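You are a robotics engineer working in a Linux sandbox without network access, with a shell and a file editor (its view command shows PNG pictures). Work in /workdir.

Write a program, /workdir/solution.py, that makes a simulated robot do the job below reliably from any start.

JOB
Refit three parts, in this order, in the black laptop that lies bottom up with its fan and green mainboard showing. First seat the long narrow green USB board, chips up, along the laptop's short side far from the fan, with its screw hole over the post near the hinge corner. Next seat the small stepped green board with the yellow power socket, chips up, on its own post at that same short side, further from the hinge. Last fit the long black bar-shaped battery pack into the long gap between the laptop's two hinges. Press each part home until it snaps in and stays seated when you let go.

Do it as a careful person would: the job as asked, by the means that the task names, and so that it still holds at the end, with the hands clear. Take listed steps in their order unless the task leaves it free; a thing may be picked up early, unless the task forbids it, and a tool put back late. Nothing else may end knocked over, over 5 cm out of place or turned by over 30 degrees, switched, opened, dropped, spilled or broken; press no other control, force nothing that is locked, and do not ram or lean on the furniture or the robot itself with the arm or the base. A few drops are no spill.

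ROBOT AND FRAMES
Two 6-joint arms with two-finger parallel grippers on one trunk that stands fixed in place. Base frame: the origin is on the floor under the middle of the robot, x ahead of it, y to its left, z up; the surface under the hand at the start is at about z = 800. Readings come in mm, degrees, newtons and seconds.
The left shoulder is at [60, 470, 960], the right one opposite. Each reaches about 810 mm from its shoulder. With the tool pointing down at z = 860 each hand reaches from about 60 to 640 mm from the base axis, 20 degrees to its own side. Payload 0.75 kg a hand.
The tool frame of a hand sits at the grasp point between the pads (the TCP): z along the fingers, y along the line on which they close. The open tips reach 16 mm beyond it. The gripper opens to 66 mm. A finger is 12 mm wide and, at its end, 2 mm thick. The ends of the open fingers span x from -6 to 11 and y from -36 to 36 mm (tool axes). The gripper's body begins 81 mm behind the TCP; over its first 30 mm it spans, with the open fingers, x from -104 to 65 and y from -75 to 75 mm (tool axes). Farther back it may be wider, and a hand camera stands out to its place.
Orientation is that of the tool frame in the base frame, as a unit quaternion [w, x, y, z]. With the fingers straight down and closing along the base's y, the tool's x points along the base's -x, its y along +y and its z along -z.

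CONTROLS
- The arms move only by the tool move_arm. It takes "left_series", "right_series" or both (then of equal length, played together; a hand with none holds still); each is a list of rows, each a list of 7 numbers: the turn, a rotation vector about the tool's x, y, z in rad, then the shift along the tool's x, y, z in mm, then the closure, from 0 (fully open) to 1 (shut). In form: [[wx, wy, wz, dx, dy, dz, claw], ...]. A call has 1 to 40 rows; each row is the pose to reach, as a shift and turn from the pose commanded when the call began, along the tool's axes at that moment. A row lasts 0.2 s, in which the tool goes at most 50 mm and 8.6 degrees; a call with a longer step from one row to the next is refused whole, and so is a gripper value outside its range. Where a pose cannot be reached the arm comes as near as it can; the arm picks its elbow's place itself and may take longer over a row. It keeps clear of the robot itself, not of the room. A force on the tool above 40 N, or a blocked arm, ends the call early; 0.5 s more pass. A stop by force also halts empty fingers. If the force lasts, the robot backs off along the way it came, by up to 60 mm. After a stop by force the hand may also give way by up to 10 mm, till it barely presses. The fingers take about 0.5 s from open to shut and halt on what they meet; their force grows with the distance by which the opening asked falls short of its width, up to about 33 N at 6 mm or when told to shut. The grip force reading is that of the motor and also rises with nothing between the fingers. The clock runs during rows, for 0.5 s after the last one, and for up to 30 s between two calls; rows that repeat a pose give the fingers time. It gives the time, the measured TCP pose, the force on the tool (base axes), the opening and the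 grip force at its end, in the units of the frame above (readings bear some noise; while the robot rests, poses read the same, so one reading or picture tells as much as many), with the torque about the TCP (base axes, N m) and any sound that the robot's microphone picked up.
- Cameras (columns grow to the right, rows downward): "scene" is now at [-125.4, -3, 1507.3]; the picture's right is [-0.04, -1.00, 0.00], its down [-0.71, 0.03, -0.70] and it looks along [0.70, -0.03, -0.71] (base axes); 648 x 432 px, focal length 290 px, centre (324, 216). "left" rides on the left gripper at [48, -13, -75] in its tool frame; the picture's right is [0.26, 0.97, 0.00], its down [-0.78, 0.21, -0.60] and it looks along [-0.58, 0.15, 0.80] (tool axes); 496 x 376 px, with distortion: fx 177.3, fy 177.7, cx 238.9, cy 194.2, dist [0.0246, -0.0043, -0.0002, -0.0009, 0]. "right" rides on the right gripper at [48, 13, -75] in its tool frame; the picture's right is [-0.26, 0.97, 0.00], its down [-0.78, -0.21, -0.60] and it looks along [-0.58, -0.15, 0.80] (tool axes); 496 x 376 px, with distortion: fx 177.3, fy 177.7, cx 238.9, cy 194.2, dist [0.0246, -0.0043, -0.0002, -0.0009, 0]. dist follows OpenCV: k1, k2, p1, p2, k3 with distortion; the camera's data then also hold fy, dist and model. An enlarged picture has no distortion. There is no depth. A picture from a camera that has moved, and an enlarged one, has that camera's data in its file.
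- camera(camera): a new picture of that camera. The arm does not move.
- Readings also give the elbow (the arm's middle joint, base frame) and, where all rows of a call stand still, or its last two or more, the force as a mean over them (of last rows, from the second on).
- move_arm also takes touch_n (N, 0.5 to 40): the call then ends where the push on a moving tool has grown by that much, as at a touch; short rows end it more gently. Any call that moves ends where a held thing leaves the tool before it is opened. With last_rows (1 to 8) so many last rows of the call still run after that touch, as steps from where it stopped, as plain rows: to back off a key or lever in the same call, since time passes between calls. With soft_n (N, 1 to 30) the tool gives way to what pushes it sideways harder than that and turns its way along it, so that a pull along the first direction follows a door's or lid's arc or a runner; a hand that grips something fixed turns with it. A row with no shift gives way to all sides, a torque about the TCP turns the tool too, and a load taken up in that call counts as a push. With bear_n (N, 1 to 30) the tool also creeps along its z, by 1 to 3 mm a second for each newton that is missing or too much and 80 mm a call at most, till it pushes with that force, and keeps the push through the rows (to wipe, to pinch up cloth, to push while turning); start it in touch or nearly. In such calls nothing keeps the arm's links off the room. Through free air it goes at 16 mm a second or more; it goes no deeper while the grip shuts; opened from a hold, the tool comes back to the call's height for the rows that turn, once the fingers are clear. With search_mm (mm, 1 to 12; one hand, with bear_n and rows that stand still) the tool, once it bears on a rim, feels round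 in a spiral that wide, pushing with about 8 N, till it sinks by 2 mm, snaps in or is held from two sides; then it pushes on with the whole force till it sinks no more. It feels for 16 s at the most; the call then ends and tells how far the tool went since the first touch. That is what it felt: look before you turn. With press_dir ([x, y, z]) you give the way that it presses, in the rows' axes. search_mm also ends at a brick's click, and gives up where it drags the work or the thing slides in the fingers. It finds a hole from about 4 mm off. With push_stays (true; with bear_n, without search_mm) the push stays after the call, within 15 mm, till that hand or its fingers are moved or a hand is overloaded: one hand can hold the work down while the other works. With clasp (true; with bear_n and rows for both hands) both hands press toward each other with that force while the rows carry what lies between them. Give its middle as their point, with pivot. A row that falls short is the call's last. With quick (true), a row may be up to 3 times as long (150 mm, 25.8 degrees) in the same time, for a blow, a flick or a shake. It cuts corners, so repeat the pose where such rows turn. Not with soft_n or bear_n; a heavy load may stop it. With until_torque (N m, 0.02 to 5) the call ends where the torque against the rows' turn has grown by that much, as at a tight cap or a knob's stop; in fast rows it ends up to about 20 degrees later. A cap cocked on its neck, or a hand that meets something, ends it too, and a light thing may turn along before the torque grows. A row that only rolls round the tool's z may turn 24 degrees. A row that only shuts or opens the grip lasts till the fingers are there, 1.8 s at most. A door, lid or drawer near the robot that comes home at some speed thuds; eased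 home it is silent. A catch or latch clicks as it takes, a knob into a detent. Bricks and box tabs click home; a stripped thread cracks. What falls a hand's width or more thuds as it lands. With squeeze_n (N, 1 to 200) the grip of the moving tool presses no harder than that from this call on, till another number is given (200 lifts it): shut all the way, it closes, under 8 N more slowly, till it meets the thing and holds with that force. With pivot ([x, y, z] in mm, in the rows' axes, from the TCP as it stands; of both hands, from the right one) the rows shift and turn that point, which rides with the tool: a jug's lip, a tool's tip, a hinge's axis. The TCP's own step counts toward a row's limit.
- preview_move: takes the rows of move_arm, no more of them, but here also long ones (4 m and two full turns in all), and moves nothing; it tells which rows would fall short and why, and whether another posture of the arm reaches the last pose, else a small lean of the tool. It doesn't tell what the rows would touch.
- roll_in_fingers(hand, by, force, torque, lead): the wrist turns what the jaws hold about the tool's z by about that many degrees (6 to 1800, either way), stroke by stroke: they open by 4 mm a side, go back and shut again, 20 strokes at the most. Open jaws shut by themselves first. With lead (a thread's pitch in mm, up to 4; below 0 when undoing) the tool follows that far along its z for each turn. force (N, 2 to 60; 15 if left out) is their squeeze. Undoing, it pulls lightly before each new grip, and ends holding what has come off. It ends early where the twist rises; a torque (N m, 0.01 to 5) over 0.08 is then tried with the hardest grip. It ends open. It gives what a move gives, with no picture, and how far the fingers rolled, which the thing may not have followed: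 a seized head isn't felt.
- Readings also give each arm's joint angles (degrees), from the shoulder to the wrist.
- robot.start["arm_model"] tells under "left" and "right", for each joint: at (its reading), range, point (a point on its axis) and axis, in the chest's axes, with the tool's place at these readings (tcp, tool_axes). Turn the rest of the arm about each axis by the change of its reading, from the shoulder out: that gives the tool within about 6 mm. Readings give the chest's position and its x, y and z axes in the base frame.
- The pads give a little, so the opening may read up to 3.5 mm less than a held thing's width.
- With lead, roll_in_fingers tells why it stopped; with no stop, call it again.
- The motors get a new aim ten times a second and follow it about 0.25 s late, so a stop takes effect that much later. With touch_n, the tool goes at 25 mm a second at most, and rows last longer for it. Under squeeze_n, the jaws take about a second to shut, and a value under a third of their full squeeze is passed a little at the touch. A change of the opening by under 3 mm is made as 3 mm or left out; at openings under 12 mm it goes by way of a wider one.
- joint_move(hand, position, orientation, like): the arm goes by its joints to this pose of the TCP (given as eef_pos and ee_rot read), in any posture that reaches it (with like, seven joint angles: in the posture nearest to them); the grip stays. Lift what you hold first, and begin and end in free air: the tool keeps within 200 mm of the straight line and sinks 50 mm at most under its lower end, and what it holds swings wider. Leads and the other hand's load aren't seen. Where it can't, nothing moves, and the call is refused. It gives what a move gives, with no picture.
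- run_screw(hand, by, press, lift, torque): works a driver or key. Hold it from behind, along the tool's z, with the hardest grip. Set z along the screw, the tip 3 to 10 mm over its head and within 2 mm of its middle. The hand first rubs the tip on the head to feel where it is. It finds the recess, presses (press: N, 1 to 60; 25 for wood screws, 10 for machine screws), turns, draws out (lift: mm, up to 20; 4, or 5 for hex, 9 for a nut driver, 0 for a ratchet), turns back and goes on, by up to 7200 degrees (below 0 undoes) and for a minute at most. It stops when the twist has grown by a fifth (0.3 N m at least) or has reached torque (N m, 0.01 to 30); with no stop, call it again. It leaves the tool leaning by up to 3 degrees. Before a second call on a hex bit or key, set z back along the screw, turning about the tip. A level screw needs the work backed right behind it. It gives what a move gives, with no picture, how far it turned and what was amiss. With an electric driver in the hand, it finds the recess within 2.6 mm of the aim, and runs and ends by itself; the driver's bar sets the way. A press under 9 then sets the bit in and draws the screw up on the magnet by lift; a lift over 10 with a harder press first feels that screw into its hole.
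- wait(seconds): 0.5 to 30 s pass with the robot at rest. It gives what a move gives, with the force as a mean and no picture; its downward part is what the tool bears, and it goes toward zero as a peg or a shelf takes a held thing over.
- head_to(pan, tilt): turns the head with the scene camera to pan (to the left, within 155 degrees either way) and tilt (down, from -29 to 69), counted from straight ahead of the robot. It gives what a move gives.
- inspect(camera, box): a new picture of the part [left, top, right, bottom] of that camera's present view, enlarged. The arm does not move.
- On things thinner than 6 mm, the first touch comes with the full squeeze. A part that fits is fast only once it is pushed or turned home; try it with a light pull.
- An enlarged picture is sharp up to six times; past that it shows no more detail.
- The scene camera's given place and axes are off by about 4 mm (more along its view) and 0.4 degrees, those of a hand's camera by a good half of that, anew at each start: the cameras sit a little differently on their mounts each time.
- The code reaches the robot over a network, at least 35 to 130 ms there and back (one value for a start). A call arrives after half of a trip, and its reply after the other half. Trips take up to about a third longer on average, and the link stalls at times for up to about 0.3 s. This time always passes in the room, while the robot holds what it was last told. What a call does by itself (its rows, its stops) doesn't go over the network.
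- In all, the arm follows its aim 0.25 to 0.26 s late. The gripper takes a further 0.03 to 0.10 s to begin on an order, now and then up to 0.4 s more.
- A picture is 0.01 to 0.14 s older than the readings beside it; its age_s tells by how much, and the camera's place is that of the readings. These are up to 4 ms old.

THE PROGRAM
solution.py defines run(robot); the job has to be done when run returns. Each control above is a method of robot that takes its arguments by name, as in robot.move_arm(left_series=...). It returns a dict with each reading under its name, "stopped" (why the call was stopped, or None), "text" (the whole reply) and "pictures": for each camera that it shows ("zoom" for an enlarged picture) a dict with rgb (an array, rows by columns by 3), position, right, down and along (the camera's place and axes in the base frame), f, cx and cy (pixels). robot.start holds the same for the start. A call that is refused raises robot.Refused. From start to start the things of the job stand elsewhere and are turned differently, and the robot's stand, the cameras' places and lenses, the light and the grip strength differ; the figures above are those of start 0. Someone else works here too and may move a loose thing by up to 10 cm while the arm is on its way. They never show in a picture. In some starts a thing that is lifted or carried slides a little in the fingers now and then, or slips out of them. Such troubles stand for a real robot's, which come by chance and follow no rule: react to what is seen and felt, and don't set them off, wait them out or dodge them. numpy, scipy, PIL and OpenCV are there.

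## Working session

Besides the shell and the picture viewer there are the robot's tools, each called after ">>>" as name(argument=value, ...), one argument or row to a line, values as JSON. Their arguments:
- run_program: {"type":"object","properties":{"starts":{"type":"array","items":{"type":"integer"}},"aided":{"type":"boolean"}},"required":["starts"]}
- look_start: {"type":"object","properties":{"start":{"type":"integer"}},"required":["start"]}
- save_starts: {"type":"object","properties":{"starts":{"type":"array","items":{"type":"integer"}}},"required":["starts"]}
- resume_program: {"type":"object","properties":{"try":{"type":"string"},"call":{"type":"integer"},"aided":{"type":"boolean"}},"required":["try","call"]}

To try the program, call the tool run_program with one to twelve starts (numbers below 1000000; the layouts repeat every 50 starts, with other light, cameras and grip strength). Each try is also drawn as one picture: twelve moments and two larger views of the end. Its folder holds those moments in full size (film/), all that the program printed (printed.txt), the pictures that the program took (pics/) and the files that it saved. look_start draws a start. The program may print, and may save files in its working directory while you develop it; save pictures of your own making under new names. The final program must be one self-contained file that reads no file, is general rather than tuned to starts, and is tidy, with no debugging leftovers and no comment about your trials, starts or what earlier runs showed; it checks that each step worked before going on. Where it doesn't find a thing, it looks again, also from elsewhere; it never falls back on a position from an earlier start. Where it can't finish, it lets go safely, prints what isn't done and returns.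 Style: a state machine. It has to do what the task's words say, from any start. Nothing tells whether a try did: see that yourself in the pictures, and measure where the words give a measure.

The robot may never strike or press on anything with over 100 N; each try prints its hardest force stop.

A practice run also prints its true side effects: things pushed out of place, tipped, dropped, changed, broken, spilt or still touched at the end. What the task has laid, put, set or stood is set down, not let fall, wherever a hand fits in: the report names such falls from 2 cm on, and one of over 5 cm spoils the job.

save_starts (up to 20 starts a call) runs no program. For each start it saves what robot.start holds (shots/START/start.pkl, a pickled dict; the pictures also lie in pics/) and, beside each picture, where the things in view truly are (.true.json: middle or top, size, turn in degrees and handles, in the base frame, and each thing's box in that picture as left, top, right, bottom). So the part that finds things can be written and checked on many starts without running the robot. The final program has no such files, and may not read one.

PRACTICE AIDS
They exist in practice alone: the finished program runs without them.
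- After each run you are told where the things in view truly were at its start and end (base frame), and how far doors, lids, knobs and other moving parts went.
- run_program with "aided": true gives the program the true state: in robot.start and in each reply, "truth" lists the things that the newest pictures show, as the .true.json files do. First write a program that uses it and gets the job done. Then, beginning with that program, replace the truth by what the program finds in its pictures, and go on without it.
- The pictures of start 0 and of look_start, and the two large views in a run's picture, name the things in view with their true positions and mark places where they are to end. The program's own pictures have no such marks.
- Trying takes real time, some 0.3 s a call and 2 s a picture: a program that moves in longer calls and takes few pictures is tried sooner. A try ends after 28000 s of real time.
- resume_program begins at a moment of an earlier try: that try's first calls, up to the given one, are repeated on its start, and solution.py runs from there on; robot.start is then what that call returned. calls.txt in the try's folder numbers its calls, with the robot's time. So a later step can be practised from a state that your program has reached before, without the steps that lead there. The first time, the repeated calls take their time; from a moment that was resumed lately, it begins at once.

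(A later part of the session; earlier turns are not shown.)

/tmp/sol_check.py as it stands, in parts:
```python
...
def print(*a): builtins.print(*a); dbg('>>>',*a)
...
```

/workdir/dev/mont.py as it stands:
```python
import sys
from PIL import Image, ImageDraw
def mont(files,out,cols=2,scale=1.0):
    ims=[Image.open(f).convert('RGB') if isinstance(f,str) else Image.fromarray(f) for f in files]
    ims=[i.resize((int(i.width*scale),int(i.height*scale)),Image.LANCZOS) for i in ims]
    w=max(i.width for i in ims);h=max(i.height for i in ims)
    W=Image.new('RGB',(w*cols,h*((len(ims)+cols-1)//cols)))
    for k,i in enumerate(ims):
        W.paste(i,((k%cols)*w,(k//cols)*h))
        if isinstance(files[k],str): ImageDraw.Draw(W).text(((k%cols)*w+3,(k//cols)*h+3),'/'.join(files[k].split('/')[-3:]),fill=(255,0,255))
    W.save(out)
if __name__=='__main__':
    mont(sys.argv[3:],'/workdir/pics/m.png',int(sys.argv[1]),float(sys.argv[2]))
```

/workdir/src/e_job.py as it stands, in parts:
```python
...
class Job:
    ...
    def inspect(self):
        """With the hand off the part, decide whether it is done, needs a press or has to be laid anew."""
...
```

```bash
cd /workdir; cat src/x_debug.py; cat src/b_shapes.py src/c_vision.py; ls runs | tail -20
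```

```text
import pickle, time, builtins
np.set_printoptions(suppress=True, precision=2, linewidth=200)
_log=open('log.txt','w',buffering=1); FITS=[]; NPIC=[0]; TNOW=[0]
def dbg(*a): builtins.print(*a,file=_log)
def print(*a): builtins.print(*a); dbg('>>>',*a)
def six(T): return np.r_[T[:3,3],np.degrees(rotvec(T))].round(2)
def _wrap(cls,name,after=None,before=None):
    f=getattr(cls,name)
    def g(self,*a,**k):
        if before: before(self,*a,**k)
        r=f(self,*a,**k)
        if after: after(self,r,*a,**k)
        return r
    g.__name__=name; setattr(cls,name,g)
def _pic(self,r,data): self.rgb=data['rgb']; NPIC[0]+=1; self.n=NPIC[0]; self.im=None
_wrap(Picture,'__init__',_pic)
def _call(self,r,control,**k):
    TNOW[0]=r.get('t',TNOW[0])
    o=[l for l in r['text'].split('\n') if not l.startswith(('left_','chest ','head pan','right_','t:','right joints','left joints','stops so'))] if control=='move_arm' else []
    if o or r.get('heard') or r.get('stopped'): dbg('   !!',TNOW[0],control,o,r.get('heard'),r.get('stopped'))
_wrap(Link,'__call__',_call)
def draw(picture, model, place, im=None, k=1):
    if im is None: im = cv2.resize((255*(picture.rgb/255)**.7*(.6+.4*picture.mask[...,None])).astype(np.uint8), None, fx=k, fy=k, interpolation=cv2.INTER_CUBIC)
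    place=inv(picture.camera)@place
    f = edges(picture, model, place, 2)
    if f is None: return im
    seen, targets, across, strength = f
    px = picture.pixels(apply(place, model.points[seen])); miss = np.linalg.norm(targets - px, axis=1)
    for p, m, s in zip(px, miss, strength):
        u,v=np.round((p+.5)*k-.5).astype(int)
        im[max(v-(k>1),0):v+1,max(u-(k>1),0):u+1]=((0,255,255) if m<1 and s>.05 else (255,0,0))
    return im
_refine=refine; LAST=[]
def refine(picture,model,*a,**k):
    r=_refine(picture,model,*a,**k); LAST.append(r); return r
_find=Thing.match; SH={}
def _f(self,picture,guess,*a,**k):
    LAST.clear(); t=time.time()
    try:
        share,place=_find(self,picture,guess,*a,**k); return share,place
    finally:
        SH[self.name]='%.2f'%share+('*%d'%len(LAST) if len(LAST)>1 else '')
        if share!=LAST[0][0] or share<.65: dbg('      search',self.name,picture.n,'%.2f>%.2f'%(LAST[0][0],share),len(LAST),'off',six(inv(guess)@place),'%.1fs'%(time.time()-t))
        picture.im=draw(picture,self.model,place,picture.im); cv2.putText(picture.im,str(picture.n),(4,30),0,.5,(255,0,255),1)
        cv2.imwrite('v%03d.jpg'%picture.n,picture.im[...,::-1],[1,90])
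        FITS.append((picture.n,self.name,share,inv(picture.camera)@place,picture.f,picture.centre,np.packbits(picture.mask)))
Thing.match=_f
for _s in 'prepare survey approach grasp carry land release inspect press next_part recover finish lay_down seek plan'.split():
    if hasattr(Job,_s): _wrap(Job,_s,before=lambda self,_s=_s: dbg('==',_s,TNOW[0],self.todo[0].name if self.todo else ''))
_wrap(Job,'spot',lambda self,r,thing,*a: dbg('spot',thing.name,NPIC[0],six(self.surveyed[thing]) if r else None,SH.get(thing.name)))
_wrap(Job,'plan',lambda self,r: self.grasp_pose is not None and dbg('plan',self.arm.side,'lean %d'%round(np.degrees(np.arccos(-self.grasp_pose[2,2]))),self.relayed,[round(self.arm.bend(f@self.grasp_pose)) for f in (self.place,self.seat)]))
def _sg(self,r,**k):
    A=self.arm; dbg(NPIC[0],'g',SH[self.part.name],(apply(inv(self.place)@A.pose,TOE)-apply(self.grasp_pose,TOE)).round(1),six(inv(r[0])@A.pose)[3:].round(1),'F',A.force,A.opening)
_wrap(Job,'sight_grasp',_sg)
def _sb(self,r,*a,**k):
    A=self.arm; e=inv(self.seat)@self.place; c=self.part.hulls[0].mean(0)
    dbg(NPIC[0],'s',SH[self.part.name],SH['laptop'],(apply(e,c)-c).round(1),six(e)[3:].round(1),'toe',apply(inv(self.place)@A.pose,TOE).round(1),'F',A.force,A.opening)
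_wrap(Job,'sight_both',_sb)
_wrap(Arm,'lean_on',lambda self,r,aim,force: dbg('   push',round(np.linalg.norm(force)),'F',self.force,apply(self.pose,TOE).round(1)))
_wrap(Arm,'calibrate',lambda self,r: dbg('cal',self.side,r,'%.2f'%LAST[-1][0],six(LAST[-1][1])))
_wrap(Job,'choose_cant',lambda self,r,seat: dbg('cant',six(r)[3:5].round(),'bend',round(self.arm.bend(seat@r@inv(self.held))),'now',np.degrees(self.arm.joints).round()))
_wrap(Job,'choose_tip',lambda self,r: dbg('tip',round(heading(r)),'lean',round(np.degrees(np.arccos(-r[2,2]))),'bend',round(self.arm.bend(self.seat@r))))
_wrap(Job,'grasp',before=lambda self: dbg('grasp_pose',six(self.grasp_pose@tilt(180,0))[3:].round(),'bend',round(self.arm.bend(self.place@self.grasp_pose))))
_run=run
def run(robot):
    try: _run(robot)
    finally: pickle.dump(FITS,open('fits.pkl','wb')); dbg('end',TNOW[0])


# ---------------------------------------------------------------- drawings
# A shape is (kind, tone against its surroundings, height, numbers). Paths run anticlockwise round what has that tone.
# Laptop: origin under its middle, x away from the hinges, y toward the fan. The parts' axes are those of the laptop
# once they are seated; the origin lies under a board's screw hole and under the middle of the battery's bar.

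TABS = (109.4, 92.4, 76.4, 58.5, 40.5, 25.5, 11.5, -5.5, -22.4, -42.4, -60.4, -78.4, -96.4, -111.4)
LAPTOP_SHAPES = [
    # metal plates with their holes, slots and tape
    ("path", "light", 10.1, -87.2, -146, -87.2, -164.4, -15.1, -164.4, -15.1, -131),
    ("path", "light", 10.1, -15.15, -125, -15.2, -30),
    ("path", "light", 10.1, 44.8, -109, 44.8, -38.2, 0.6, -38.2, 0.65, -118),
    ("path", "light", 10.1, 18, -122.35, 44.8, -122.35),
    ("path", "light", 10.2, 46, -142.8, 55.85, -142.3, 55.85, -136.1, -0.3, -136.15, -0.3, -164.35, 10.9, -164.35,
     10.9, -156.35, 19.7, -156.35, 19.7, -164.35, 33.85, -164.35, 33.85, -146),
    ("path", "light", 10.2, 46, -121.35, 55.85, -121.3, 55.85, -110.15, 46, -110.1),
    *[("disc", "dark", 10.3, x, y, 1.5) for x, y in ((25.8, -159.25), (5.8, -159.25), (50.75, -139.2), (50.75, -114.25))],
    *[("box", "dark", 10.05, x - 3.3, x + 3.3, y - 1.2, y + 1.2)
      for x in (-35.25, -53.7, -72.2) for y in (-56.4, -75.35, -94.35, -113.3)],
    *[("disc", "dark", 10.2, x, y, 1.25) for x in (-35.2, -72.2) for y in (-65.9, -103.8)],
    ("box", "dark", 10.1, -83.2, -80.4, 40.65, 52.35),
    ("box", "dark", 10.6, 31.65, 38.2, -121.3, -115.1),
    ("box", "dark", 11.2, -48.15, -40.2, -133.25, -121.35),
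    ("path", "dark", 10.2, 16.8, -97.8, 24.25, -114.45, 30, -111.9, 22.1, -94.25),
    # the row of tabs along the battery gap
    *[("disc", "dark", 10.4, -88.25, y, 1.45) for y in TABS],
    *[("path", "light", 10.5, -90.8, y + 2.5, -90.8, y - 2.5) for y in TABS],
    *[("path", "light", 10.05, -85.3, a - 5, -85.3, b + 5) for a, b in zip(TABS, TABS[1:])],
    # stickers, hinge plate, posts
    ("loop", "light", 9.7, 96.4, -150.3, 79.8, -151.15, 79.6, -146.9, 59.35, -147.95, 59.85, -157.5, 73.9, -156.8,
     74.1, -161.05, 96.9, -159.85),
    ("loop", "light", 9.8, 79.8, -64.65, 69.85, -65.5, 71.65, -85.75, 81.55, -84.9),
    ("box", "light", 17.15, -99.6, -84.5, -141.85, -123.4),
    ("disc", "light", 11.3, -6.25, -151.25, 1.3),
    *[("disc", "light", z, x, y, 1.95) for x, y, z in (
        (-78.15, -142.35, 12.5), (-101.15, -156.35, 12.5), (-4.75, -159.25, 12.5), (9.8, -149.75, 14.4),
        (16.8, -164.75, 10.25), (40.75, -143.85, 14.4), (70.75, -115.2, 16.9))],
    # mainboard and fan
    *[("disc", "light", 13.7, *disc) for disc in (
        (-44.85, 55.05, 2.85), (-47.8, 3.55, 2.85), (81.4, -2.35, 4.45), (34.45, 80.55, 2.85), (-70.8, 62, 3.1),
        (-22.4, 68.05, 3.05), (16.15, -3.4, 4.3), (-72.75, -18.4, 2.85))],
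    *[("box", "light", 15.35, *box) for box in (
        (-66.45, -58.3, 61.7, 66.2), (-71.6, -62.95, -10.05, -5.95), (-25.4, -5.2, -6.9, -2))],
    ("loop", "light", 13.8, 39.2, 68.5, 27.2, 68.85, 25.9, 25.65, 37.7, 25.15),
    ("loop", "light", 13.8, 51.1, 58.45, 41.5, 57.8, 44.85, 10.65, 54.35, 11.3),
    ("box", "light", 13.7, 28.35, 37.85, -7, 21.25),
    ("disc", "dark", 18.8, -33.5, 110.95, 23.55),
]
USB_SHAPES = [
    ("disc", "light", 1.0, 0, 0, 3.45), ("disc", "dark", 1.0, 0, 0, 1.1),
    ("disc", "light", 1.0, 73.5, -16.85, 4.25), ("disc", "dark", 1.0, 73.5, -16.85, 1.05),
    ("box", "light", 1.75, 68.5, 75.65, -11.85, -5.65),
    ("path", "light", 1.1, 57, -20.95, 66.15, -20.9, 69, -13.8, 66.15, -11.75, 66.1, -5.7, 55.7, -5.75),
    ("loop", "light", 1.0, -0.8, 4.95, -4.15, 6.6, -4.2, 3.3),
    ("box", "light", 2.75, 7.35, 21.15, 0, 6.05), ("box", "light", 2.75, 23, 30.45, 0, 6.05),
    ("path", "light", 1.0, 10, -23.7, 32.4, -23.65, 32.4, -17),
    ("path", "light", 1.0, 31.6, -17, 31.6, -22.8, 10, -22.85),
    ("box", "light", 5.5, -16, -1.85, -26.65, -12.15),
    ("box", "light", 1.8, -25.8, -22.6, -15.1, -12.9), ("box", "light", 1.8, -22.7, -21.35, -18.5, -16.25),
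    ("box", "light", 1.55, -18.7, -16.45, -8.5, -6.65),
    ("path", "green", 0.8, 57, -22.1, 78.3, -22, 78.3, -4.55, 37.25, -4.65, 37.15, 8.25, -5.6, 8.1, -5.6, -3.85,
     -32, -3.95, -32.05, -10.15, -28.1, -10.25, -28.05, -22.2, -18, -22.2),
    ("path", "green", 0.8, 0, -24.1, 44, -24.1),
]
JACK_SHAPES = [
    ("disc", "light", 5.35, 0, 0, 2.85), ("disc", "dark", 5.35, 0, 0, 1.1),
    ("disc", "light", 5.3, -31.5, -8.5, 1.95), ("disc", "light", 5.3, -36, -8.5, 1.95),
    ("disc", "light", 5.4, -13.1, -2.5, 1.45),
    ("box", "light", 6.05, -34, -28.5, -16.15, -11.45), ("box", "dark", 6.4, -33.15, -29.35, -15.3, -12.25),
    ("box", "light", 6.25, -3.05, 1.1, -6.45, -2.85),
    ("box", "brown", 6.8, -19.2, -10.6, -0.2, 2.75),
    ("box", "warm", 5.8, -38.05, -20.9, -24.1, -19.4),
    ("path", "green", 5.15, -19.8, -18.85, -18, -11.45, -13, -7, 4.05, -7, 4.05, 3.75, -21.1, 3.7, -22.05, -3.35,
     -39.05, -3.4, -38.95, -18.7),
]
BATTERY_SHAPES = [
    # the outlines of the words on the label
    ("disc", "light", 18.1, -0.95, 17.25, 1.75),
    *[("path", "light", 18.1, *path) for path in (
        (1.65, 54.35, -2.7, 56.1), (-2.65, 50.2, -2.65, 30.8), (0.75, 31, 0.7, 46.5), (-2.2, 30.75, 0.2, 30.6),
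        (1.7, 26.75, -2.7, 26.7, -2.75, 23.7), (-2.6, 12.2, 0.2, 12.2), (-2.7, 10.2, -2.7, 7.2),
        (1.6, -2.8, -2.65, -4.7), (-2.6, -5.7, 1.65, -7.5),
        (-2.7, -9, -2.65, -21.75, -1.55, -22.55, 1, -22.55, 1.8, -21.5, 1.75, -10), (0.7, -24.35, -2.6, -24.3),
        (-2.6, -36.55, 0.2, -36.55), (-2.65, -39, -2.7, -45.2), (1.85, -45, 1.85, -39), (1.65, -46.65, -2.6, -48.05),
        (-2.6, -55.8, 0.2, -55.8))],
    # the slots of the plug
    *[("path", "dark", 10.8, 20.3, y - 0.5, 24.7, y - 0.5) for y in np.linspace(3.9, 22.05, 8)],
    *[("path", "dark", 10.8, 24.7, y + 0.5, 20.3, y + 0.5) for y in np.linspace(3.9, 22.05, 8)],
]


# ---------------------------------------------------------------- seeing

TONES = {"light": (0, 1), "dark": (0, -1), "green": (1, 1), "brown": (1, -1), "warm": (2, 1)}   # plane, sign


def trace(kind, numbers, spacing):
    """Points and outward normals along the border of a flat shape."""
    if kind == "disc":
        x, y, radius = numbers
        turns = np.linspace(0, 2 * np.pi, max(8, int(2 * np.pi * radius / spacing)), endpoint=False)
        normals = np.c_[np.cos(turns), np.sin(turns)]
        return normals * radius + (x, y), normals
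    if kind == "box":
        x0, x1, y0, y1 = numbers
        numbers = (x0, y0, x1, y0, x1, y1, x0, y1)
    knots = np.reshape(numbers, (-1, 2)).astype(float)
    if kind != "path":
        knots = np.vstack([knots, knots[0]])
    points, normals = [], []
    for a, b in zip(knots, knots[1:]):
        length = np.linalg.norm(b - a)
        count = max(1, round(length / spacing))
        points.append(a + np.outer((np.arange(count) + 1) / (count + 1), b - a))
        normals.append(np.tile(np.array([b[1] - a[1], a[0] - b[0]]) / length, (count, 1)))
    return np.vstack(points), np.vstack(normals)


class Model:
    """A drawing as points on its edges."""

    def __init__(self, shapes, spacing):
        rows = np.array([(*point, z, *normal, 0, *TONES[tone]) for kind, tone, z, *numbers in shapes
                         for point, normal in zip(*trace(kind, numbers, spacing))])
        self.points, self.normals = rows[:, :3], rows[:, 3:6]
        self.tangents = np.cross((0, 0, 1), self.normals)
        self.channel, self.sign = rows[:, 6].astype(int), rows[:, 7]
        self.centre = self.points.mean(axis=0)
        self.radius = np.linalg.norm(self.points - self.centre, axis=1).max()


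class Fingers:
    """The outline of the open fingertips as the hand's camera sees it, in tool axes."""

    def __init__(self, opening):
        y = opening / 2
        lines = np.array([[(9.97, y + 6.92, 4), (7.5, y + 1.89, 16)], [(7.5, y, 16), (-2.5, y, 16)],
                          [(-2.5, y, 16), (-9.26, y + 1.8, -4)]])
        lines = np.vstack([lines, lines[:, ::-1] * (1, -1, 1)])
        share = np.linspace(0.05, 0.95, 24)[:, None]
        self.points = np.vstack([a + share * (b - a) for a, b in lines])
        self.tangents = np.repeat([(b - a) / np.linalg.norm(b - a) for a, b in lines], len(share), axis=0)
        self.channel, self.sign = np.zeros(len(self.points), int), -np.ones(len(self.points))
        self.centre = self.points.mean(axis=0)


def camera_frame(data):
    axes = np.transpose([data["right"], data["down"], data["along"]])
    return pose(data["position"], Rotation.from_matrix(axes).as_matrix())


class Picture:
    """An enlarged picture as planes of brightness, greenness and warmth, with a mask of what may be used."""

    def __init__(self, data):
        self.camera = camera_frame(data)
        self.f, self.centre = data["f"], np.array([data["cx"], data["cy"]]) - 0.5
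        red, green, blue = cv2.split(cv2.GaussianBlur(data["rgb"].astype(np.float32), (0, 0), 0.6))
        grey = 0.3 * red + 0.55 * green + 0.15 * blue + 15
        self.planes = cv2.merge([grey, 2.5 * (green - red), red - blue])
        self.mask = np.zeros(grey.shape, np.uint8)
        self.mask[3:-3, 3:-3] = 1

    def pixels(self, points):
        """Of points in the camera's frame."""
        return points[..., :2] / np.maximum(points[..., 2:], 1.0) * self.f + self.centre

    def hide(self, points):
        """Mask the hull of points in the base frame."""
        pixels = np.clip(self.pixels(apply(inv(self.camera), points)), -2e4, 2e4)
        cv2.fillConvexPoly(self.mask, cv2.convexHull(pixels.astype(np.int32)), 0)

    def shows(self, pixels):
        u, v = np.round(pixels).astype(int).T
        rows, columns = self.mask.shape
        return self.mask[np.clip(v, 0, rows - 1), np.clip(u, 0, columns - 1)] > 0


def edges(picture, model, place, reach):
    """Look across each visible edge of the model, at place in the camera's frame, for the picture's edge."""
    points = apply(place, model.points)
    pixels = picture.pixels(points)
    seen = np.flatnonzero(picture.shows(pixels) & (points[:, 2] > 20))
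    if len(seen) < 40:
        return None
    points, pixels = points[seen], pixels[seen]
    along = picture.pixels(points + 0.1 * model.tangents[seen] @ place[:3, :3].T) - pixels
    along /= np.linalg.norm(along, axis=1)[:, None]
    across = np.c_[-along[:, 1], along[:, 0]]
    steps = np.arange(-reach - 2, reach + 2.01, 0.5)
    profile = 0
    for shift in (-0.8, 0, 0.8):
        grid = ((pixels + shift * along)[:, None] + steps[:, None] * across[:, None]).astype(np.float32)
        profile += cv2.remap(picture.planes, grid, None, cv2.INTER_LINEAR, borderMode=cv2.BORDER_REPLICATE)
    index, channel = np.arange(len(seen)), model.channel[seen]
    profile /= profile[..., :1].mean(axis=1, keepdims=True)
    slopes = (profile[:, :-4] + profile[:, 1:-3] - profile[:, 3:-1] - profile[:, 4:]) / 2
    slope = slopes[index, :, channel] * model.sign[seen, None]
    slope += 0.4 * np.abs(slopes[..., 0]) * (channel[:, None] > 0)     # a colour edge may be lighter on either side
    steps = steps[3:-3]
    left, middle, right = slope[:, :-2], slope[:, 1:-1], slope[:, 2:]
    peaks = (middle >= left) & (middle > right) & (middle > 0)
    merit = peaks * np.sqrt(np.abs(middle)) * np.exp(-(steps / reach) ** 2)
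    best = merit.argmax(axis=1)
    a, b, c = left[index, best], middle[index, best], right[index, best]
    offset = steps[best] + 0.25 * np.clip((c - a) / np.maximum(2 * b - a - c, 1e-6), -1, 1)
    return seen, pixels + offset[:, None] * across, across, b * peaks[index, best]


def refine(picture, model, place, spread, prior=None, reaches=(6, 4, 3, 2, 2)):
    """Fit a model's place to the picture's edges; gives the share of its visible edges that match, and the place.

    spread (three mm, three degrees, in the model's axes) tells how far it is likely to be from prior.
    """
    stiffness = 1 / np.r_[spread[:3], np.radians(spread[3:])] ** 2
    pivot, view = pose(model.centre), inv(picture.camera)
    prior, place = view @ (place if prior is None else prior), view @ place
    for reach in reaches:
        found = edges(picture, model, place, reach)
        if found is None:
            return 0.0, picture.camera @ place
        seen, targets, across, strength = found
        trust = strength ** 2 / (strength ** 2 + 0.01)
        for scale in (reach / 2, reach / 3, reach / 4):
            points = apply(place, model.points[seen])
            miss = ((targets - picture.pixels(points)) * across).sum(axis=1)
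            pull = np.c_[across, -(across * points[:, :2]).sum(axis=1) / points[:, 2]] * picture.f / points[:, 2:]
            pull = pull @ place[:3, :3]
            jacobian = np.c_[pull, np.cross(model.points[seen] - model.centre, pull)]
            weight = trust / (1 + (miss / scale) ** 2) ** 2 / (2 * scale) ** 2
            back = inv(place @ pivot) @ prior @ pivot
            step = np.linalg.solve(jacobian.T * weight @ jacobian + np.diag(stiffness),
                                   jacobian.T @ (weight * miss) + stiffness * np.r_[back[:3, 3], rotvec(back)])
            place = place @ pivot @ pose(step[:3], rot(step[3:])) @ inv(pivot)
    return np.sum(trust * (np.abs(miss) < 1.0)) / (len(seen) + 5), picture.camera @ place


def edge_directions(picture, plane, half, grain):
    """Unit gradients of the picture as it would look laid flat on a plane (in the camera's frame)."""
    grid = np.array([[grain, 0, -half * grain], [0, grain, -half * grain], [0, 0, 0], [0, 0, 1]])
    lens = np.array([[picture.f, 0, picture.centre[0]], [0, picture.f, picture.centre[1]], [0, 0, 1]])
    warp, size = lens @ (plane @ grid)[:3], (2 * half + 1,) * 2
    smooth = cv2.GaussianBlur(picture.planes, (0, 0), max(0.3, 0.45 * grain * picture.f / max(plane[2, 3], 60)))
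    top = cv2.warpPerspective(smooth, warp, size, flags=cv2.INTER_LINEAR | cv2.WARP_INVERSE_MAP,
                              borderMode=cv2.BORDER_REPLICATE)
    column, row = np.meshgrid(*[np.arange(size[0])] * 2)
    valid = cv2.warpPerspective(picture.mask, warp, size, flags=cv2.WARP_INVERSE_MAP)
    valid = cv2.erode(valid * (warp[2, 0] * column + warp[2, 1] * row + warp[2, 2] > 20), None)
    level = 8 * cv2.blur(top[..., 0], (5, 5))[..., None]
    dx, dy = cv2.Sobel(top, cv2.CV_32F, 1, 0) / level, cv2.Sobel(top, cv2.CV_32F, 0, 1) / level
    scale = valid[..., None] / np.sqrt(dx * dx + dy * dy + 0.06 ** 2)
    return dx * scale, dy * scale


def search(picture, model, place, span, turn, grain, keep=3):
    """The likeliest places within span (mm) and turn (degrees) of a place, in its plane."""
    plane = place @ pose(model.centre)
    reach = int(span / grain)
    half = reach + int(1.2 * model.radius / grain) + 4
    dx, dy = edge_directions(picture, inv(picture.camera) @ plane, half, grain)
    eye = (inv(plane) @ picture.camera)[:3, 3]
    matches, results = {}, []
    for yaw in np.linspace(-turn, turn, 2 * int(np.radians(turn) * model.radius / grain / 2.5 + 1) + 1):
        turned = flat(0, 0, 0, yaw)
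        points, normals = apply(turned, model.points - model.centre), apply(turned, model.normals)
        points = eye + (points - eye) * eye[2] / (eye[2] - points[:, 2:])
        cells = np.clip(np.round(points[:, :2] / grain).astype(int) + half - reach, 0, 2 * (half - reach))
        sectors = np.round(np.arctan2(normals[:, 1], normals[:, 0]) * 8 / np.pi + 8 * (model.sign > 0)) % 16
        total = np.zeros((2 * reach + 1,) * 2, np.float32)
        for (u, v), key in zip(cells, zip(sectors * np.pi / 8, model.channel)):
            if key not in matches:
                match = np.maximum(dx[..., key[1]] * np.cos(key[0]) + dy[..., key[1]] * np.sin(key[0]), 0) ** 3
                match = match.astype(np.float32) + cv2.dilate(match.astype(np.float32), None)
                matches[key] = match - 0.7 * cv2.blur(match, (15, 15))
            total += matches[key][v:v + 2 * reach + 1, u:u + 2 * reach + 1]
        for _ in range(keep):
            _, score, _, (u, v) = cv2.minMaxLoc(total)
            results.append((score, (u - reach) * grain, (v - reach) * grain, yaw))
            cv2.circle(total, (u, v), 4, -1e6, -1)
    best = []
    for _, x, y, yaw in sorted(results, reverse=True):
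        if len(best) < keep and all(np.hypot(x - a, y - b) > 4 * grain or 20 < abs(yaw - c) < 340 for a, b, c in best):
            best.append((x, y, yaw))
    return [plane @ flat(x, y, 0, yaw) @ pose(-model.centre) for x, y, yaw in best]
024_start4
024_start64
025_start16
025_start4
026_start7
027_start0
027_start1
027_start5
027_start7
028_start2
028_start6
029_start10
029_start13
029_start8
030_start53
030_start59
030_start61
030_start62
030_start66
030_start68
```

```bash
cd /workdir; ./lg 030 59 | awk '/plan.*bat/{p=1} p' | head -120
```

```text
== plan 153.3 bat
plan left lean 25 False [110, 82]
== approach 162.6 bat
 search bat 45 0.16>0.74 10 off [7.19 -1.71 3.7 -1.99 1.79 0.76] 0.2s
grasp_pose [-20 -20 -88] bend 108
== grasp 171.4 bat
46 g 0.78 [-10.1 -0.7 47.1] [1.2 -2.4 1.3] F [2.45 -1.54 5.22] 36.0
 search bat 47 0.49>0.80 4 off [0.83 2.69 -0.34 0.08 0.42 0.4] 0.0s
47 g 0.80*4 [-1.3 -3.9 16.3] [0.4 0.4 0.4] F [5.38 -4.95 -3.98] 36.0
48 g 0.81 [-0.6 -0.9 9.6] [0.4 0.1 0.1] F [1.32 -1.78 5.39] 36.0
49 g 0.79 [-0.2 0.8 6.3] [0 -0 -0] F [-8.25 4.14 2.76] 36.0
50 g 0.80 [-0.8 -1.1 5] [-0.3 0.5 0.1] F [-4.75 3.06 4.93] 36.0
51 g 0.80 [-0.3 0.2 1.9] [-0.2 0.1 -0.1] F [-6.11 4.5 4.18] 36.0
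52 g 0.79 [1.4 -0.6 0.9] [-0.1 0.3 -0.1] F [-1.61 2.22 5.46] 36.0
53 g 0.80 [-0.1 -0.6 0.4] [-0.1 0.3 0.2] F [-7.59 5.34 5.04] 18.9
== carry 187.2 bat
cant [0 0] bend 80 now [35 24 108 39 39 97]
== land 191.4 bat
 search laptop 54 0.14>0.84 4 off [8.56 0.03 8.46 -2.78 -1.75 0.21] 0.1s
54 s 0.79 0.84*4 [-8 1.3 19.8] [0.8 3.9 -0.2] toe [0 -5.5 8.2] F [-14.4 7.81 -0.88] 18.9
cant [0 0] bend 83 now [31 36 81 31 58 97]
55 s 0.79 0.87 [-0 -1.5 5.3] [-0.4 0.3 -0.6] toe [-0 -5.4 8.1] F [16.48 -7.5 -7.1] 18.9
56 s 0.78 0.85 [0.2 -1.4 5.3] [-0.1 0.5 0.1] toe [-0 -5.4 7.9] F [4.84 -2.06 -4.13] 18.9
57 s 0.78*10 0.86 [0.3 -1.3 5.4] [-0 0.6 0] toe [-0 -5.4 8] F [0.67 0.01 -3.99] 18.9
58 s 0.78*10 0.86 [0.5 -0.4 6] [0.3 0.6 -0.3] toe [0 -5.5 7.9] F [-6.69 4.39 -4.47] 18.9
59 s 0.80 0.85 [0.9 -1.2 5.5] [0.1 0.2 -0.4] toe [0 -5.5 8] F [13.96 -7.26 0.89] 18.9
60 s 0.77*10 0.86 [0.6 -1 5.7] [-0.1 0.4 -0.5] toe [-0 -5.4 7.8] F [2.38 -1.9 -5.03] 18.9
61 s 0.78*10 0.86 [0.5 -0.9 5.8] [-0.1 0.5 -0.5] toe [-0 -5.5 7.8] F [2.86 -1.65 -3.93] 18.9
62 s 0.79 0.86 [-0.2 -0.3 5.6] [0.3 0.8 -0.6] toe [0.1 -5.4 8] F [-1.51 0.64 -4.85] 18.9
63 s 0.77*10 0.87 [1.7 -1.5 5.6] [-0 0.2 -0.2] toe [0.1 -5.5 7.9] F [11.72 -6.11 2.92] 18.9
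64 s 0.78 0.85 [0.3 -1.1 5.7] [0 0.7 -0.4] toe [0.1 -5.4 7.8] F [-1.97 0.25 -3.78] 18.9
65 s 0.79 0.86 [1.1 -1.2 5.6] [-0.1 0.3 -0.2] toe [0.1 -5.5 7.8] F [10.38 -5.16 2.13] 18.9
66 s 0.79 0.86 [1.1 -1.3 5.6] [0 0.4 -0.2] toe [0.1 -5.5 7.9] F [10.05 -5.85 -1.12] 18.9
67 s 0.79 0.85 [0.1 -0.1 5.6] [-0 1 -0.3] toe [0.1 -5.5 7.8] F [0.39 -1.22 -3.5] 18.9
68 s 0.79 0.86 [0.3 0.2 2.1] [-0 0.8 0.4] toe [0.1 -5.5 7.5] F [14.23 -7.13 -0.02] 18.5
 push 4 F [4.49 -2.18 -0.07] [466.4 117.5 821]
 push 7 F [13.04 -7.04 4.15] [466.3 117.5 820.8]
 push 10 F [10.22 -5.57 6.8] [466.4 117.6 820.5]
 push 13 F [8.85 -5.19 7.77] [466.3 117.6 820.5]
 push 16 F [13.49 -7.36 10.33] [466.2 117.7 820.3]
 push 19 F [10.62 -5.96 12.11] [466.1 117.7 820.2]
 !! 222.7 move_arm ['heard: snap'] snap None
 push 22 F [14.66 -8.93 13.87] [466.8 117.7 819.5]
 push 2 F [-2.59 0.97 -4.54] [465.9 118.3 819.6]
== release 224.1 bat
 !! 226.1 move_arm ['heard: pop'] pop None
== inspect 228.1 bat
 search bat 69 0.26>0.58 50 off [0.79 -2.33 -4.17 0.1 -17.03 -0.92] 0.5s
>>> inspect: the bat is not where it was
== recover 230.2 bat
== survey 237.5 bat
spot laptop 71 [566.01 103.36 800 0 0 -9.8] 0.84
 search bat 73 0.47>0.84 13 off [-1.77 -1.63 8.17 0.03 -15.48 0.84] 0.1s
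spot bat 73 [448.04 121.07 812 0 0 -9.33] 0.84*13
== plan 238.7 bat
plan left lean 25 False [85, 82]
== approach 238.7 bat
 search bat 74 0.04>0.75 10 off [13.54 -0.17 -5.06 -2.38 -0.42 -0.31] 0.2s
== inspect 250.9 bat
 search laptop 75 0.13>0.84 4 off [7.39 -1.99 7.84 -2.87 -1.57 0.03] 0.1s
75 s 0.76*10 0.84*4 [-4.3 0.1 -5.1] [2.3 1.6 -0.1] toe [-15.2 -6.6 63.7] F [-2.35 1.14 2.38] 45.8
>>> the bat has to be laid anew
grasp_pose [-20 -20 -88] bend 81
== grasp 253.1 bat
76 g 0.80 [-15.5 -1.7 55.8] [0 -1.3 -0.7] F [-5.63 3.13 0.42] 35.7
 search bat 77 0.51>0.83 4 off [-0.02 2.76 -0.43 -1.5 -0.78 0.21] 0.0s
77 g 0.83*4 [0.5 -3 15.5] [-0.9 -1.5 -0] F [8.32 -4.72 -0.8] 35.7
78 g 0.85 [-0.5 -2.1 8.6] [-0 0.7 0.2] F [-1.58 1.38 3.31] 35.7
79 g 0.84 [0.7 0.3 8.3] [-0 0.5 -0] F [-0.96 -0.17 -0.76] 35.7
80 g 0.82 [0.7 -1 5.4] [0.2 -0 0.3] F [2.18 -0.29 4.63] 35.7
81 g 0.84 [0.3 -0.5 2.5] [-0.1 -0.2 0] F [-4.18 2.31 4.02] 35.7
82 g 0.84 [0.2 -0.5 2.2] [-0.3 -0.1 0.1] F [0.56 0.33 6.24] 35.7
83 g 0.85 [0.2 -0.6 1.1] [-0.3 -0.1 0.1] F [4.02 -1.71 7.28] 35.7
>>> grasp: the fingers missed the bat
== recover 276.0 bat
== survey 286.3 bat
spot laptop 85 [562.53 104.68 800 0 0 -9.96] 0.84
 search bat 87 0.49>0.84 13 off [-1.39 -2.5 8.16 -0.03 -15.71 0.09] 0.1s
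spot bat 87 [444.68 122.79 812 0 0 -10.09] 0.84*13
== plan 287.6 bat
plan left lean 25 False [86, 83]
== approach 287.6 bat
 search bat 88 0.03>0.74 10 off [14.26 -0.03 -4.79 -2.32 -0.42 -0.22] 0.2s
== inspect 300.2 bat
 search laptop 89 0.13>0.82 4 off [8.54 -2.71 8.09 -2.89 -1.67 -0.02] 0.1s
89 s 0.78 0.82*4 [-4.4 0.4 -4.9] [2.4 1.7 -0.4] toe [-14.8 -4 63.9] F [-5.22 2.64 1.55] 46.2
>>> the bat has to be laid anew
grasp_pose [-20 -20 -88] bend 82
== grasp 302.6 bat
90 g 0.80 [-14.9 0.9 56.2] [0 -0.9 -0.6] F [-5.79 3 1.71] 36.0
 search bat 91 0.53>0.82 4 off [-0.01 2.99 -0.32 -1.63 -0.53 0.26] 0.0s
91 g 0.82*4 [0.2 -4.3 15.7] [-0.4 -1.2 -0.1] F [6.35 -3.52 -0.56] 36.0
92 g 0.84 [-0.6 -0.9 7.8] [-0.2 0.4 0.2] F [0.36 -1.01 -1.81] 36.0
93 g 0.80 [0.9 -0.9 7.5] [0.1 0.5 0.5] F [0.91 -0.3 4.75] 36.0
94 g 0.84 [0.1 -0.1 4.7] [-0.3 0.2 -0.2] F [-1.44 1.35 3.58] 36.0
95 g 0.83 [-0.4 -0.5 2.5] [-0.7 0.4 0.4] F [-3.01 2.36 6.05] 36.0
96 g 0.84 [-0 -1 1.3] [-0.4 0.9 -0.2] F [-1.44 1.7 7.13] 35.7
97 g 0.83 [-0.2 -1 -0.8] [0.1 0.9 0.1] F [-0.08 0.42 1.18] 36.0
 !! 322.4 move_arm ['heard: snap'] snap None
98 g 0.83 [-0 -1.2 0.2] [0.8 0.4 0.2] F [2.31 -0.68 3.03] 18.9
== carry 322.4 bat
cant [0 0] bend 83 now [32 37 84 32 52 93]
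 !! 325.7 move_arm ['stopped in row 4 (left hand): the force on the tool passed its limit at 40 N (the readings are from after the stop); the commande
>>> carry: the left arm was stopped: stopped in row 4 (left hand): the force on the tool passed its limit at 40 N (the readings are from after the sto
== recover 325.7 bat
== release 325.7 bat
== inspect 329.8 bat
 search bat 99 0.55>0.55 50 off [1.21 -2.88 -2.98 -1.39 -2.05 -0.36] 0.5s
>>> inspect: the bat is not where it was
== recover 332.0 bat
== survey 339.5 bat
spot laptop 101 [557.92 107.53 800 0 0 -10.78] 0.81
spot bat 103 [447.83 126.46 812 0 0 -9.65] 0.92
== plan 340.6 bat
plan left lean 25 False [86, 85]
== approach 340.6 bat
 search bat 104 0.06>0.73 10 off [11.62 0.22 2.73 0.54 0.23 -1.36] 0.2s
== inspect 353.1 bat
 search bat 105 0.58>0.72 10 off [-0.29 -0.94 -1.86 -2.58 0.01 -0.1] 0.1s
 search laptop 105 0.16>0.84 4 off [8.58 -2.48 8.08 -2.82 -1.83 0.07] 0.1s
```

```bash
cd /workdir; grep -l "heard: pop\|pop" runs/*/log.txt; echo; for f in runs/02[0-9]_start*/log.txt runs/030*/log.txt; do echo -n "$f "; awk '/== land.*battery/{p=1} p&&/push 2 /{l=$0} p&&/ s 0/{s=$0} END{print l}' $f | sed 's/  */ /g' | cut -c1-80; done; ls runs/030_start59 | head -20; ls runs/030_start59/film
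```

```text
runs/019_start1/log.txt
runs/022_start15/log.txt
runs/030_start59/log.txt

runs/020_start1/log.txt 
runs/021_start0/log.txt  push 2 F [-4.45 2.99 4.17] [382.6 73.3 810.1]
runs/021_start14/log.txt  push 2 F [-12.8 11.57 3.99] [488.3 34.5 812.6]
runs/021_start16/log.txt  push 2 F [-1.46 2.7 5.63] [429.2 152.9 814. ]
runs/021_start3/log.txt  push 2 F [-2.09 1.26 7.44] [423.7 198. 814.9]
runs/022_start15/log.txt 
runs/023_start11/log.txt 
runs/023_start12/log.txt 
runs/023_start16/log.txt 
runs/023_start18/log.txt  push 2 F [-10.06 7.37 2.43] [437.1 158.8 811.4]
runs/023_start4/log.txt  push 2 F [ 6.34 -3.42 1.93] [498.3 64.7 825.4]
runs/023_start5/log.txt  push 2 F [ 2.51 -4.4 -4.12] [348.9 91.1 810.1]
runs/024_start12/log.txt 
runs/024_start16/log.txt 
runs/024_start4/log.txt 
runs/024_start64/log.txt 
runs/025_start16/log.txt 
runs/025_start4/log.txt 
runs/026_start7/log.txt 
runs/027_start0/log.txt 
runs/027_start1/log.txt 
runs/027_start5/log.txt 
runs/027_start7/log.txt 
runs/028_start2/log.txt 
runs/028_start6/log.txt 
runs/029_start10/log.txt 
runs/029_start13/log.txt  push 2 F [-5.54 5.92 6.24] [402. 153.9 812.8]
runs/029_start8/log.txt  push 2 F [ 0.17 -0.35 0.43] [469.9 60.5 815.7]
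runs/030_start53/log.txt  push 2 F [-6.39 2.53 3.3 ] [424.1 197.1 815.2]
runs/030_start59/log.txt  push 2 F [-2.59 0.97 -4.54] [465.9 118.3 819.6]
runs/030_start61/log.txt  push 2 F [-14.7 14.22 3.61] [502.7 -3. 813.3]
runs/030_start62/log.txt  push 2 F [-9.91 6.81 3.55] [473. 95.3 816.1]
runs/030_start66/log.txt  push 2 F [-7.61 3.51 1.83] [430.7 154.4 814.4]
runs/030_start68/log.txt  push 2 F [-5.34 2.32 4.85] [436.1 159.6 812.8]
calls.txt
film
film.png
fits.pkl
log.txt
pics
printed.txt
solution.py
v004.jpg
v006.jpg
v008.jpg
v010.jpg
v011.jpg
v012.jpg
v014.jpg
v015.jpg
v016.jpg
v017.jpg
v018.jpg
v019.jpg
00_0s.png
01_22s.png
02_45s.png
03_69s.png
04_95s.png
05_120s.png
06_141s.png
07_181s.png
08_226s.png
09_267s.png
10_322s.png
11_364s.png
```

```bash
cd /workdir; grep -n -B12 -A8 "pop" runs/019_start1/log.txt | sed 's/  */ /g' | cut -c1-140 | head -50; echo ......; grep -n -B14 -A8 "pop" runs/022_start15/log.txt | sed 's/  */ /g' | cut -c1-140 | head -60; grep -n "22[2-9]\.[0-9]" runs/030_start59/calls.txt | cut -c1-300
```

```text
55-== carry 112.7 power socket board
56-34 s 0.66 0.84 [-1.1 -0.3 29.3] [-1.8 -0.1 0. ] mis 1.2 toe [-29.8 -13.8 0.5] F [-12.77 -16.99 1.34] 19.5
57-== land 116.7 power socket board
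58-35 s 0.67 0.83 [-1.1 -0.2 29.4] [-1.9 -0. 0. ] mis 1.1 toe [-29.8 -13.8 0.4] F [-12.77 -16.99 1.34] 19.5
59-36 s 0.67 0.87 [-1.2 0.4 15.4] [-0. -0.2 0.2] mis 1.3 toe [-29.8 -13.8 0.6] F [1.6 3.73 5.53] 19.5
60-37 s 0.63 0.81 [ 0.2 -0.9 7.5] [-0.5 0.1 0.1] mis 0.9 toe [-29.8 -13.7 0.3] F [-11.71 -14.31 3.72] 19.5
61-38 s 0.67 0.83 [0.3 0.6 5.1] [0.2 0.1 0.2] mis 0.7 toe [-29.8 -13.7 0.4] F [-3.24 -3.13 4.74] 19.5
62-39 s 0.63 0.83 [-0. 0.5 1.6] [ 0. 0.4 -0.4] mis 0.5 toe [-29.8 -13.7 0.6] F [-2.63 -3.21 4.5 ] 19.5
63- push 4 F [-4.11 -5. 7.55] [491.2 -54.9 807. ]
64- push 7 F [-1.33 -1.26 10.21] [491.1 -54.9 806.8]
65- !! 127.7 move_arm ['heard: snap'] snap None
66- push 10 F [-1.82 -3.58 12.08] [491.4 -54.8 806.1]
67: !! 129.0 move_arm ['heard: pop'] pop None
68-== release 129.0 power socket board
69-== inspect 133.6 power socket board
70-40 s 0.74 0.84 [-0.1 -0.1 1.5] [ 0. -1.6 -2.3] mis 0.8 toe [-29. -14.6 23.9] F [-2.44 -3.93 -0.71] 39.5
71-== press 136.5 power socket board
72-41 s 0.74 0.83 [ 0. -0. 1.1] [ 0. -1.8 -2.5] mis 0.7 toe [-22.1 -9.5 21.6] F [-0.18 1.91 -0.87] 39.5
73- push 4 F [-3.98 -4.94 9.11] [498.7 -50.3 811.7]
74- !! 153.5 move_arm ['heard: snap'] snap None
75- push 7 F [-1.59 -1.82 12.95] [498.6 -50.9 810.7]
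......
37-33 s 0.89 0.95 [-0.3 -1.5 7. ] [-0.3 -1.3 -0.4] mis 1.5 toe [ -9.4 -19.5 1.7] F [ 2.68 4.58 -8.96] 13.2
38-34 s 0.86 0.95 [-0.1 1.5 7.9] [ 0.4 -0.2 -0.2] mis 1.5 toe [ -9.4 -19.4 1.6] F [ 1.37 3.73 -0.33] 13.2
39-35 s 0.86 0.95 [-0.1 1.5 7.9] [ 0.4 -0.2 -0.2] mis 1.5 toe [ -9.4 -19.4 1.7] F [ 1.37 3.73 -0.33] 13.2
40-36 s 0.86 0.95 [-0.1 1.5 7.9] [ 0.4 -0.2 -0.2] mis 1.5 toe [ -9.4 -19.4 1.7] F [ 1.37 3.73 -0.33] 13.2
41-37 s 0.89 0.95 [-1.1 1. 4.3] [-0.3 0.2 0.1] mis 1.5 toe [ -9.4 -19.5 1.6] F [-4.94 -8.52 4. ] 13.2
42-38 s 0.83 0.95 [0.2 2. 4.4] [0.1 0.1 0.2] mis 2.0 toe [ -9.4 -19.5 1.7] F [ 2.16 5.46 -0.78] 13.2
43-39 s 0.88 0.96 [0.3 0.3 1. ] [ 0. 0.5 -0.4] mis 0.5 toe [ -9.4 -19.4 1.6] F [-3.11 -5.08 4.09] 13.2
44-40 s 0.89 0.96 [0.2 0.9 0.9] [ 0. -0.3 -0.2] mis 0.9 toe [ -9.4 -19.5 1.6] F [0.82 2.13 0.66] 13.2
45-41 s 0.88 0.95 [0.6 0.9 0.9] [ 0.4 -1.2 -0.5] mis 1.1 toe [ -9.5 -19.5 1.6] F [-2.43 -3.11 7.29] 13.2
46-42 s 0.89 0.95 [0.7 1. 0.6] [ 1. -1.1 -0.4] mis 1.2 toe [ -9.5 -19.5 1.7] F [-0.09 4.23 4.16] 13.2
47-43 s 0.88 0.96 [0.6 0.8 0.8] [ 0.2 -1.4 -0.5] mis 1.0 toe [ -9.5 -19.5 1.6] F [-10.47 -16.78 7.69] 13.2
48- !! 65.2 move_arm ['heard: snap'] snap None
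49-44 s 0.88 0.96 [0.6 1.1 0.5] [ 0.7 -1.1 -0.2] mis 1.2 toe [ -9.4 -19.5 1.5] F [-8.65 -7.73 16.56] 13.2
50-PROBE USB board (0, 2) [0.6 1.1 0.5] [ 0.7 -1.1 -0.2] 16.56 None [0.6 1.1 0.5]
51: !! 68.3 move_arm ['heard: pop'] pop None
52-45 s 0.85 0.95 [0.3 1.1 9. ] [-0.1 -0.9 0.3] mis 1.1 toe [ -9.4 -19.4 1.5] F [-0.2 -0.18 -8.9 ] 13.2
53-46 s 0.89 0.95 [ 0.3 -1.5 7.6] [-0.4 -0.2 -0.2] mis 1.6 toe [ -9.4 -19.5 1.5] F [ 0.31 1.26 -1.49] 13.2
54-47 s 0.88 0.95 [ 0.3 -1.5 7.6] [-0.4 -0.3 -0.2] mis 1.6 toe [ -9.4 -19.5 1.5] F [ 0.31 1.26 -1.49] 13.2
55-48 s 0.89 0.95 [ 0.4 -1.5 7.5] [-0.4 -0.3 -0.2] mis 1.6 toe [ -9.4 -19.5 1.5] F [ 0.31 1.26 -1.49] 13.2
56-49 s 0.89 0.95 [0.8 0.2 6.8] [0.2 0.1 0.2] mis 0.8 toe [ -9.4 -19.5 1.5] F [ 2.14 4.99 -0.56] 13.2
57-50 s 0.88 0.95 [-0.5 -0.5 1.9] [-0.2 0.4 0.4] mis 0.7 toe [ -9.5 -19.5 1.5] F [-1.91 -4.53 3.36] 13.2
58-51 s 0.89 0.95 [-0.3 -0.4 2. ] [-0.3 0.4 0.5] mis 0.6 toe [ -9.5 -19.5 1.5] F [ 2.12 3.56 -1.1 ] 13.2
59-52 s 0.88 0.96 [ 0.3 -0.4 0.9] [-0.1 0.1 0.2] mis 0.5 toe [ -9.5 -19.5 1.5] F [0.4 2.17 5.25] 13.2
191:191 222.7 s move_arm
192:192 224.1 s move_arm
193:193 226.1 s move_arm
194:194 228.1 s move_arm
```

```bash
cd /workdir; python3 dev/mont.py 2 1 runs/030_start59/v068.jpg runs/030_start59/v069.jpg runs/030_start59/film/08_226s.png runs/030_start59/v075.jpg
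```

```text
(no output)
```

View /workdir/pics/m.png

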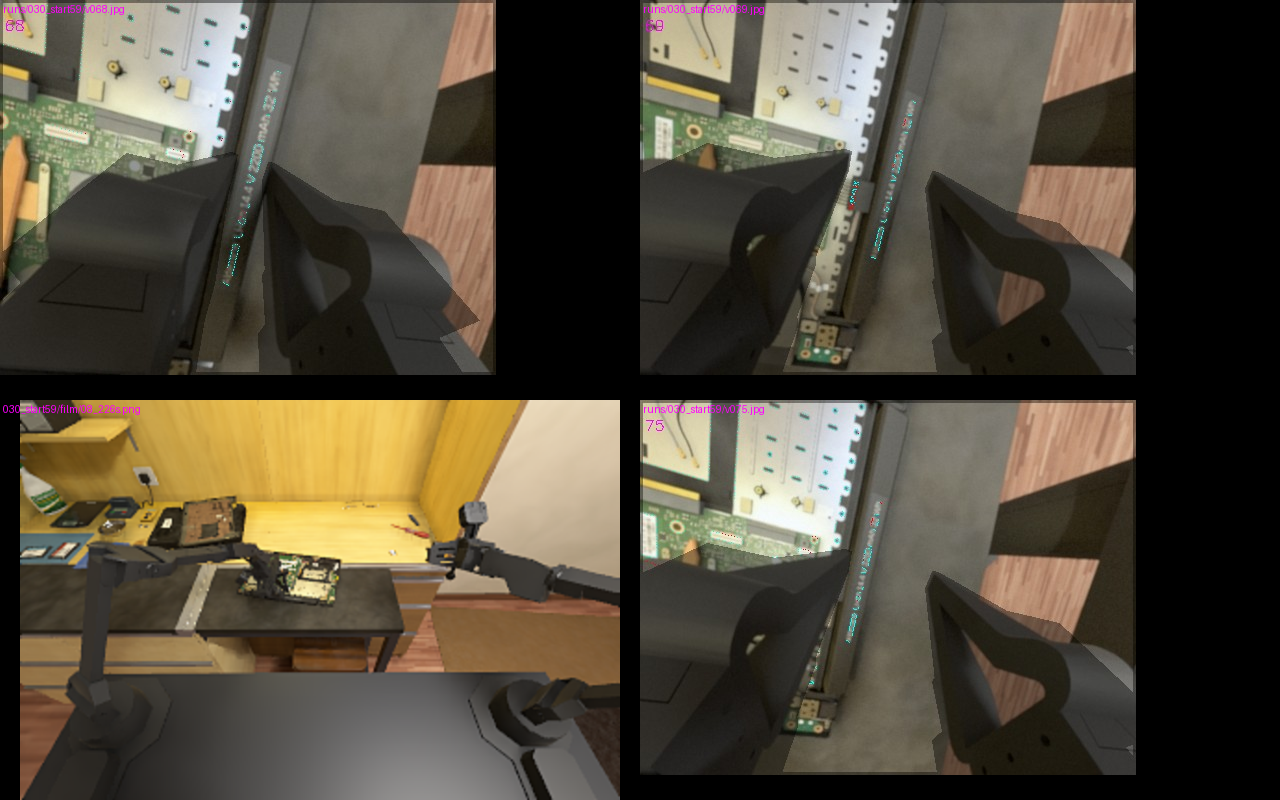

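```bash
cd /workdir; cat > solution.py <<'E'
import numpy as np
def run(robot):
    def show(tag,r): print(tag,r['t'],r['left_eef_pos'],r.get('left_mean force',r['left_wrist_force']),r['left_moment'],r['left_grip_width'],r.get('heard'))
    show('start',robot.start)
    r=robot.move_arm(left_series=[[0,0,0,0,0,0,1.0]]*8); show('hold',r)
    robot.inspect(camera='left',box=[170,130,330,250])
    for o in (17,20,23,26,29,32,36):
        r=robot.move_arm(left_series=[[0,0,0,0,0,0,1-o/66]]*4); show(o,r)
        robot.inspect(camera='left',box=[170,130,330,250])
E
```

```text
(no output)
```

>>> resume_program(
  try="030_start59",
  call=192,
)

```text
start 59: the program ran to its end; ended at 237 s after 16 calls; force stops 0; side effects: none; picture: runs/031_start59/film.png
truly, at the start (base frame, mm): opened laptop middle [569.0, 102.0, 814.0], turned -100.0 degrees; usb board middle [510.0, -149.0, 803.0], turned -90.0 degrees; laptop battery pack middle [383.0, 150.0, 809.0], turned -90.0 degrees; power jack board middle [628.0, -142.0, 803.0], turned -90.0 degrees; cooling fan middle [556.0, 217.0, 814.0], turned to -0.0 degrees (shut 0.0, open 360.0); laptop lid middle [577.0, 100.0, 803.0], turned to -0.0 degrees (shut 0.0, open 135.0); wireless card middle [712.0, -298.0, 801.0], turned -78.0 degrees; clock battery middle [648.0, 255.0, 819.0], turned -100.0 degrees
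truly, at the end (base frame, mm): opened laptop middle [568.0, 103.0, 814.0], turned -100.0 degrees; laptop battery pack middle [469.0, 121.0, 816.0], turned -100.0 degrees; laptop lid middle [576.0, 101.0, 803.0], turned to -0.0 degrees (shut 0.0, open 135.0); cooling fan middle [555.0, 218.0, 814.0], turned to 0.0 degrees (shut 0.0, open 360.0); usb board middle [487.0, -36.0, 815.0], turned -100.0 degrees; power jack board middle [564.0, -53.0, 814.0], turned -98.0 degrees; clock battery middle [648.0, 255.0, 819.0], turned -100.0 degrees; wireless card middle [712.0, -298.0, 801.0], turned -78.0 degrees
truly, parts that move: cooling fan turns from 0 (shut) to 360 (open) degrees: -0 at the start, -0 to -0 on the way, 0 at the end; laptop lid turns from 0 (shut) to 135 (open) degrees: -0 at the start, -0 to -0 on the way, -0 at the end; right top drawer slides from 0 (shut) to 340 (open) mm: 0 at the start, 0 to 0 on the way, 0 at the end
start 224.1 [465.8, 123.5, 835.0] [-2.61, 0.71, -4.66] [-0.38, -0.42, 0.43] 18.5 None
hold 226.3 [465.5, 123.8, 835.0] [-5.21, 2.78, -5.31] [-0.44, -0.4, 0.34] 18.5 None
17 227.8 [465.4, 123.9, 835.1] [-4.08, 2.35, -4.93] [-0.15, -0.33, 0.31] 19.2 None
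20 229.4 [464.8, 123.8, 835.2] [-3.25, 2.61, -2.34] [0.02, 0.32, -0.12] 20.6 None
23 230.9 [464.7, 123.5, 835.4] [-0.48, 0.79, -1.83] [-0.03, -0.11, 0.14] 23.4 None
26 232.5 [464.6, 123.4, 835.6] [-3.86, 2.56, -1.51] [-0.01, -0.39, 0.14] 26.6 None
29 234.0 [464.3, 122.9, 835.8] [4.41, -1.92, -0.39] [0.09, 0.33, -0.19] 29.4 None
32 235.6 [464.0, 123.0, 835.8] [0.51, -0.36, -1.23] [-0.02, -0.4, 0.1] 32.5 None
36 237.1 [463.8, 122.9, 835.9] [-5.81, 3.35, -1.68] [-0.04, -0.33, 0.08] 35.3 None
```

```bash
cd /workdir; cat > solution.py <<'E'
import numpy as np
def run(robot):
    def show(tag,r): print(tag,r['t'],r['left_eef_pos'],r.get('left_mean force',r['left_wrist_force']),r['left_moment'],r['left_grip_width'],r.get('heard'))
    show('start',robot.start)
    for o in (36,36):
        r=robot.move_arm(left_series=[[0,0,0,0,0,0,1-o/66]]*6); show(o,r)
        robot.inspect(camera='left',box=[170,130,330,250])
E
```

```text
(no output)
```

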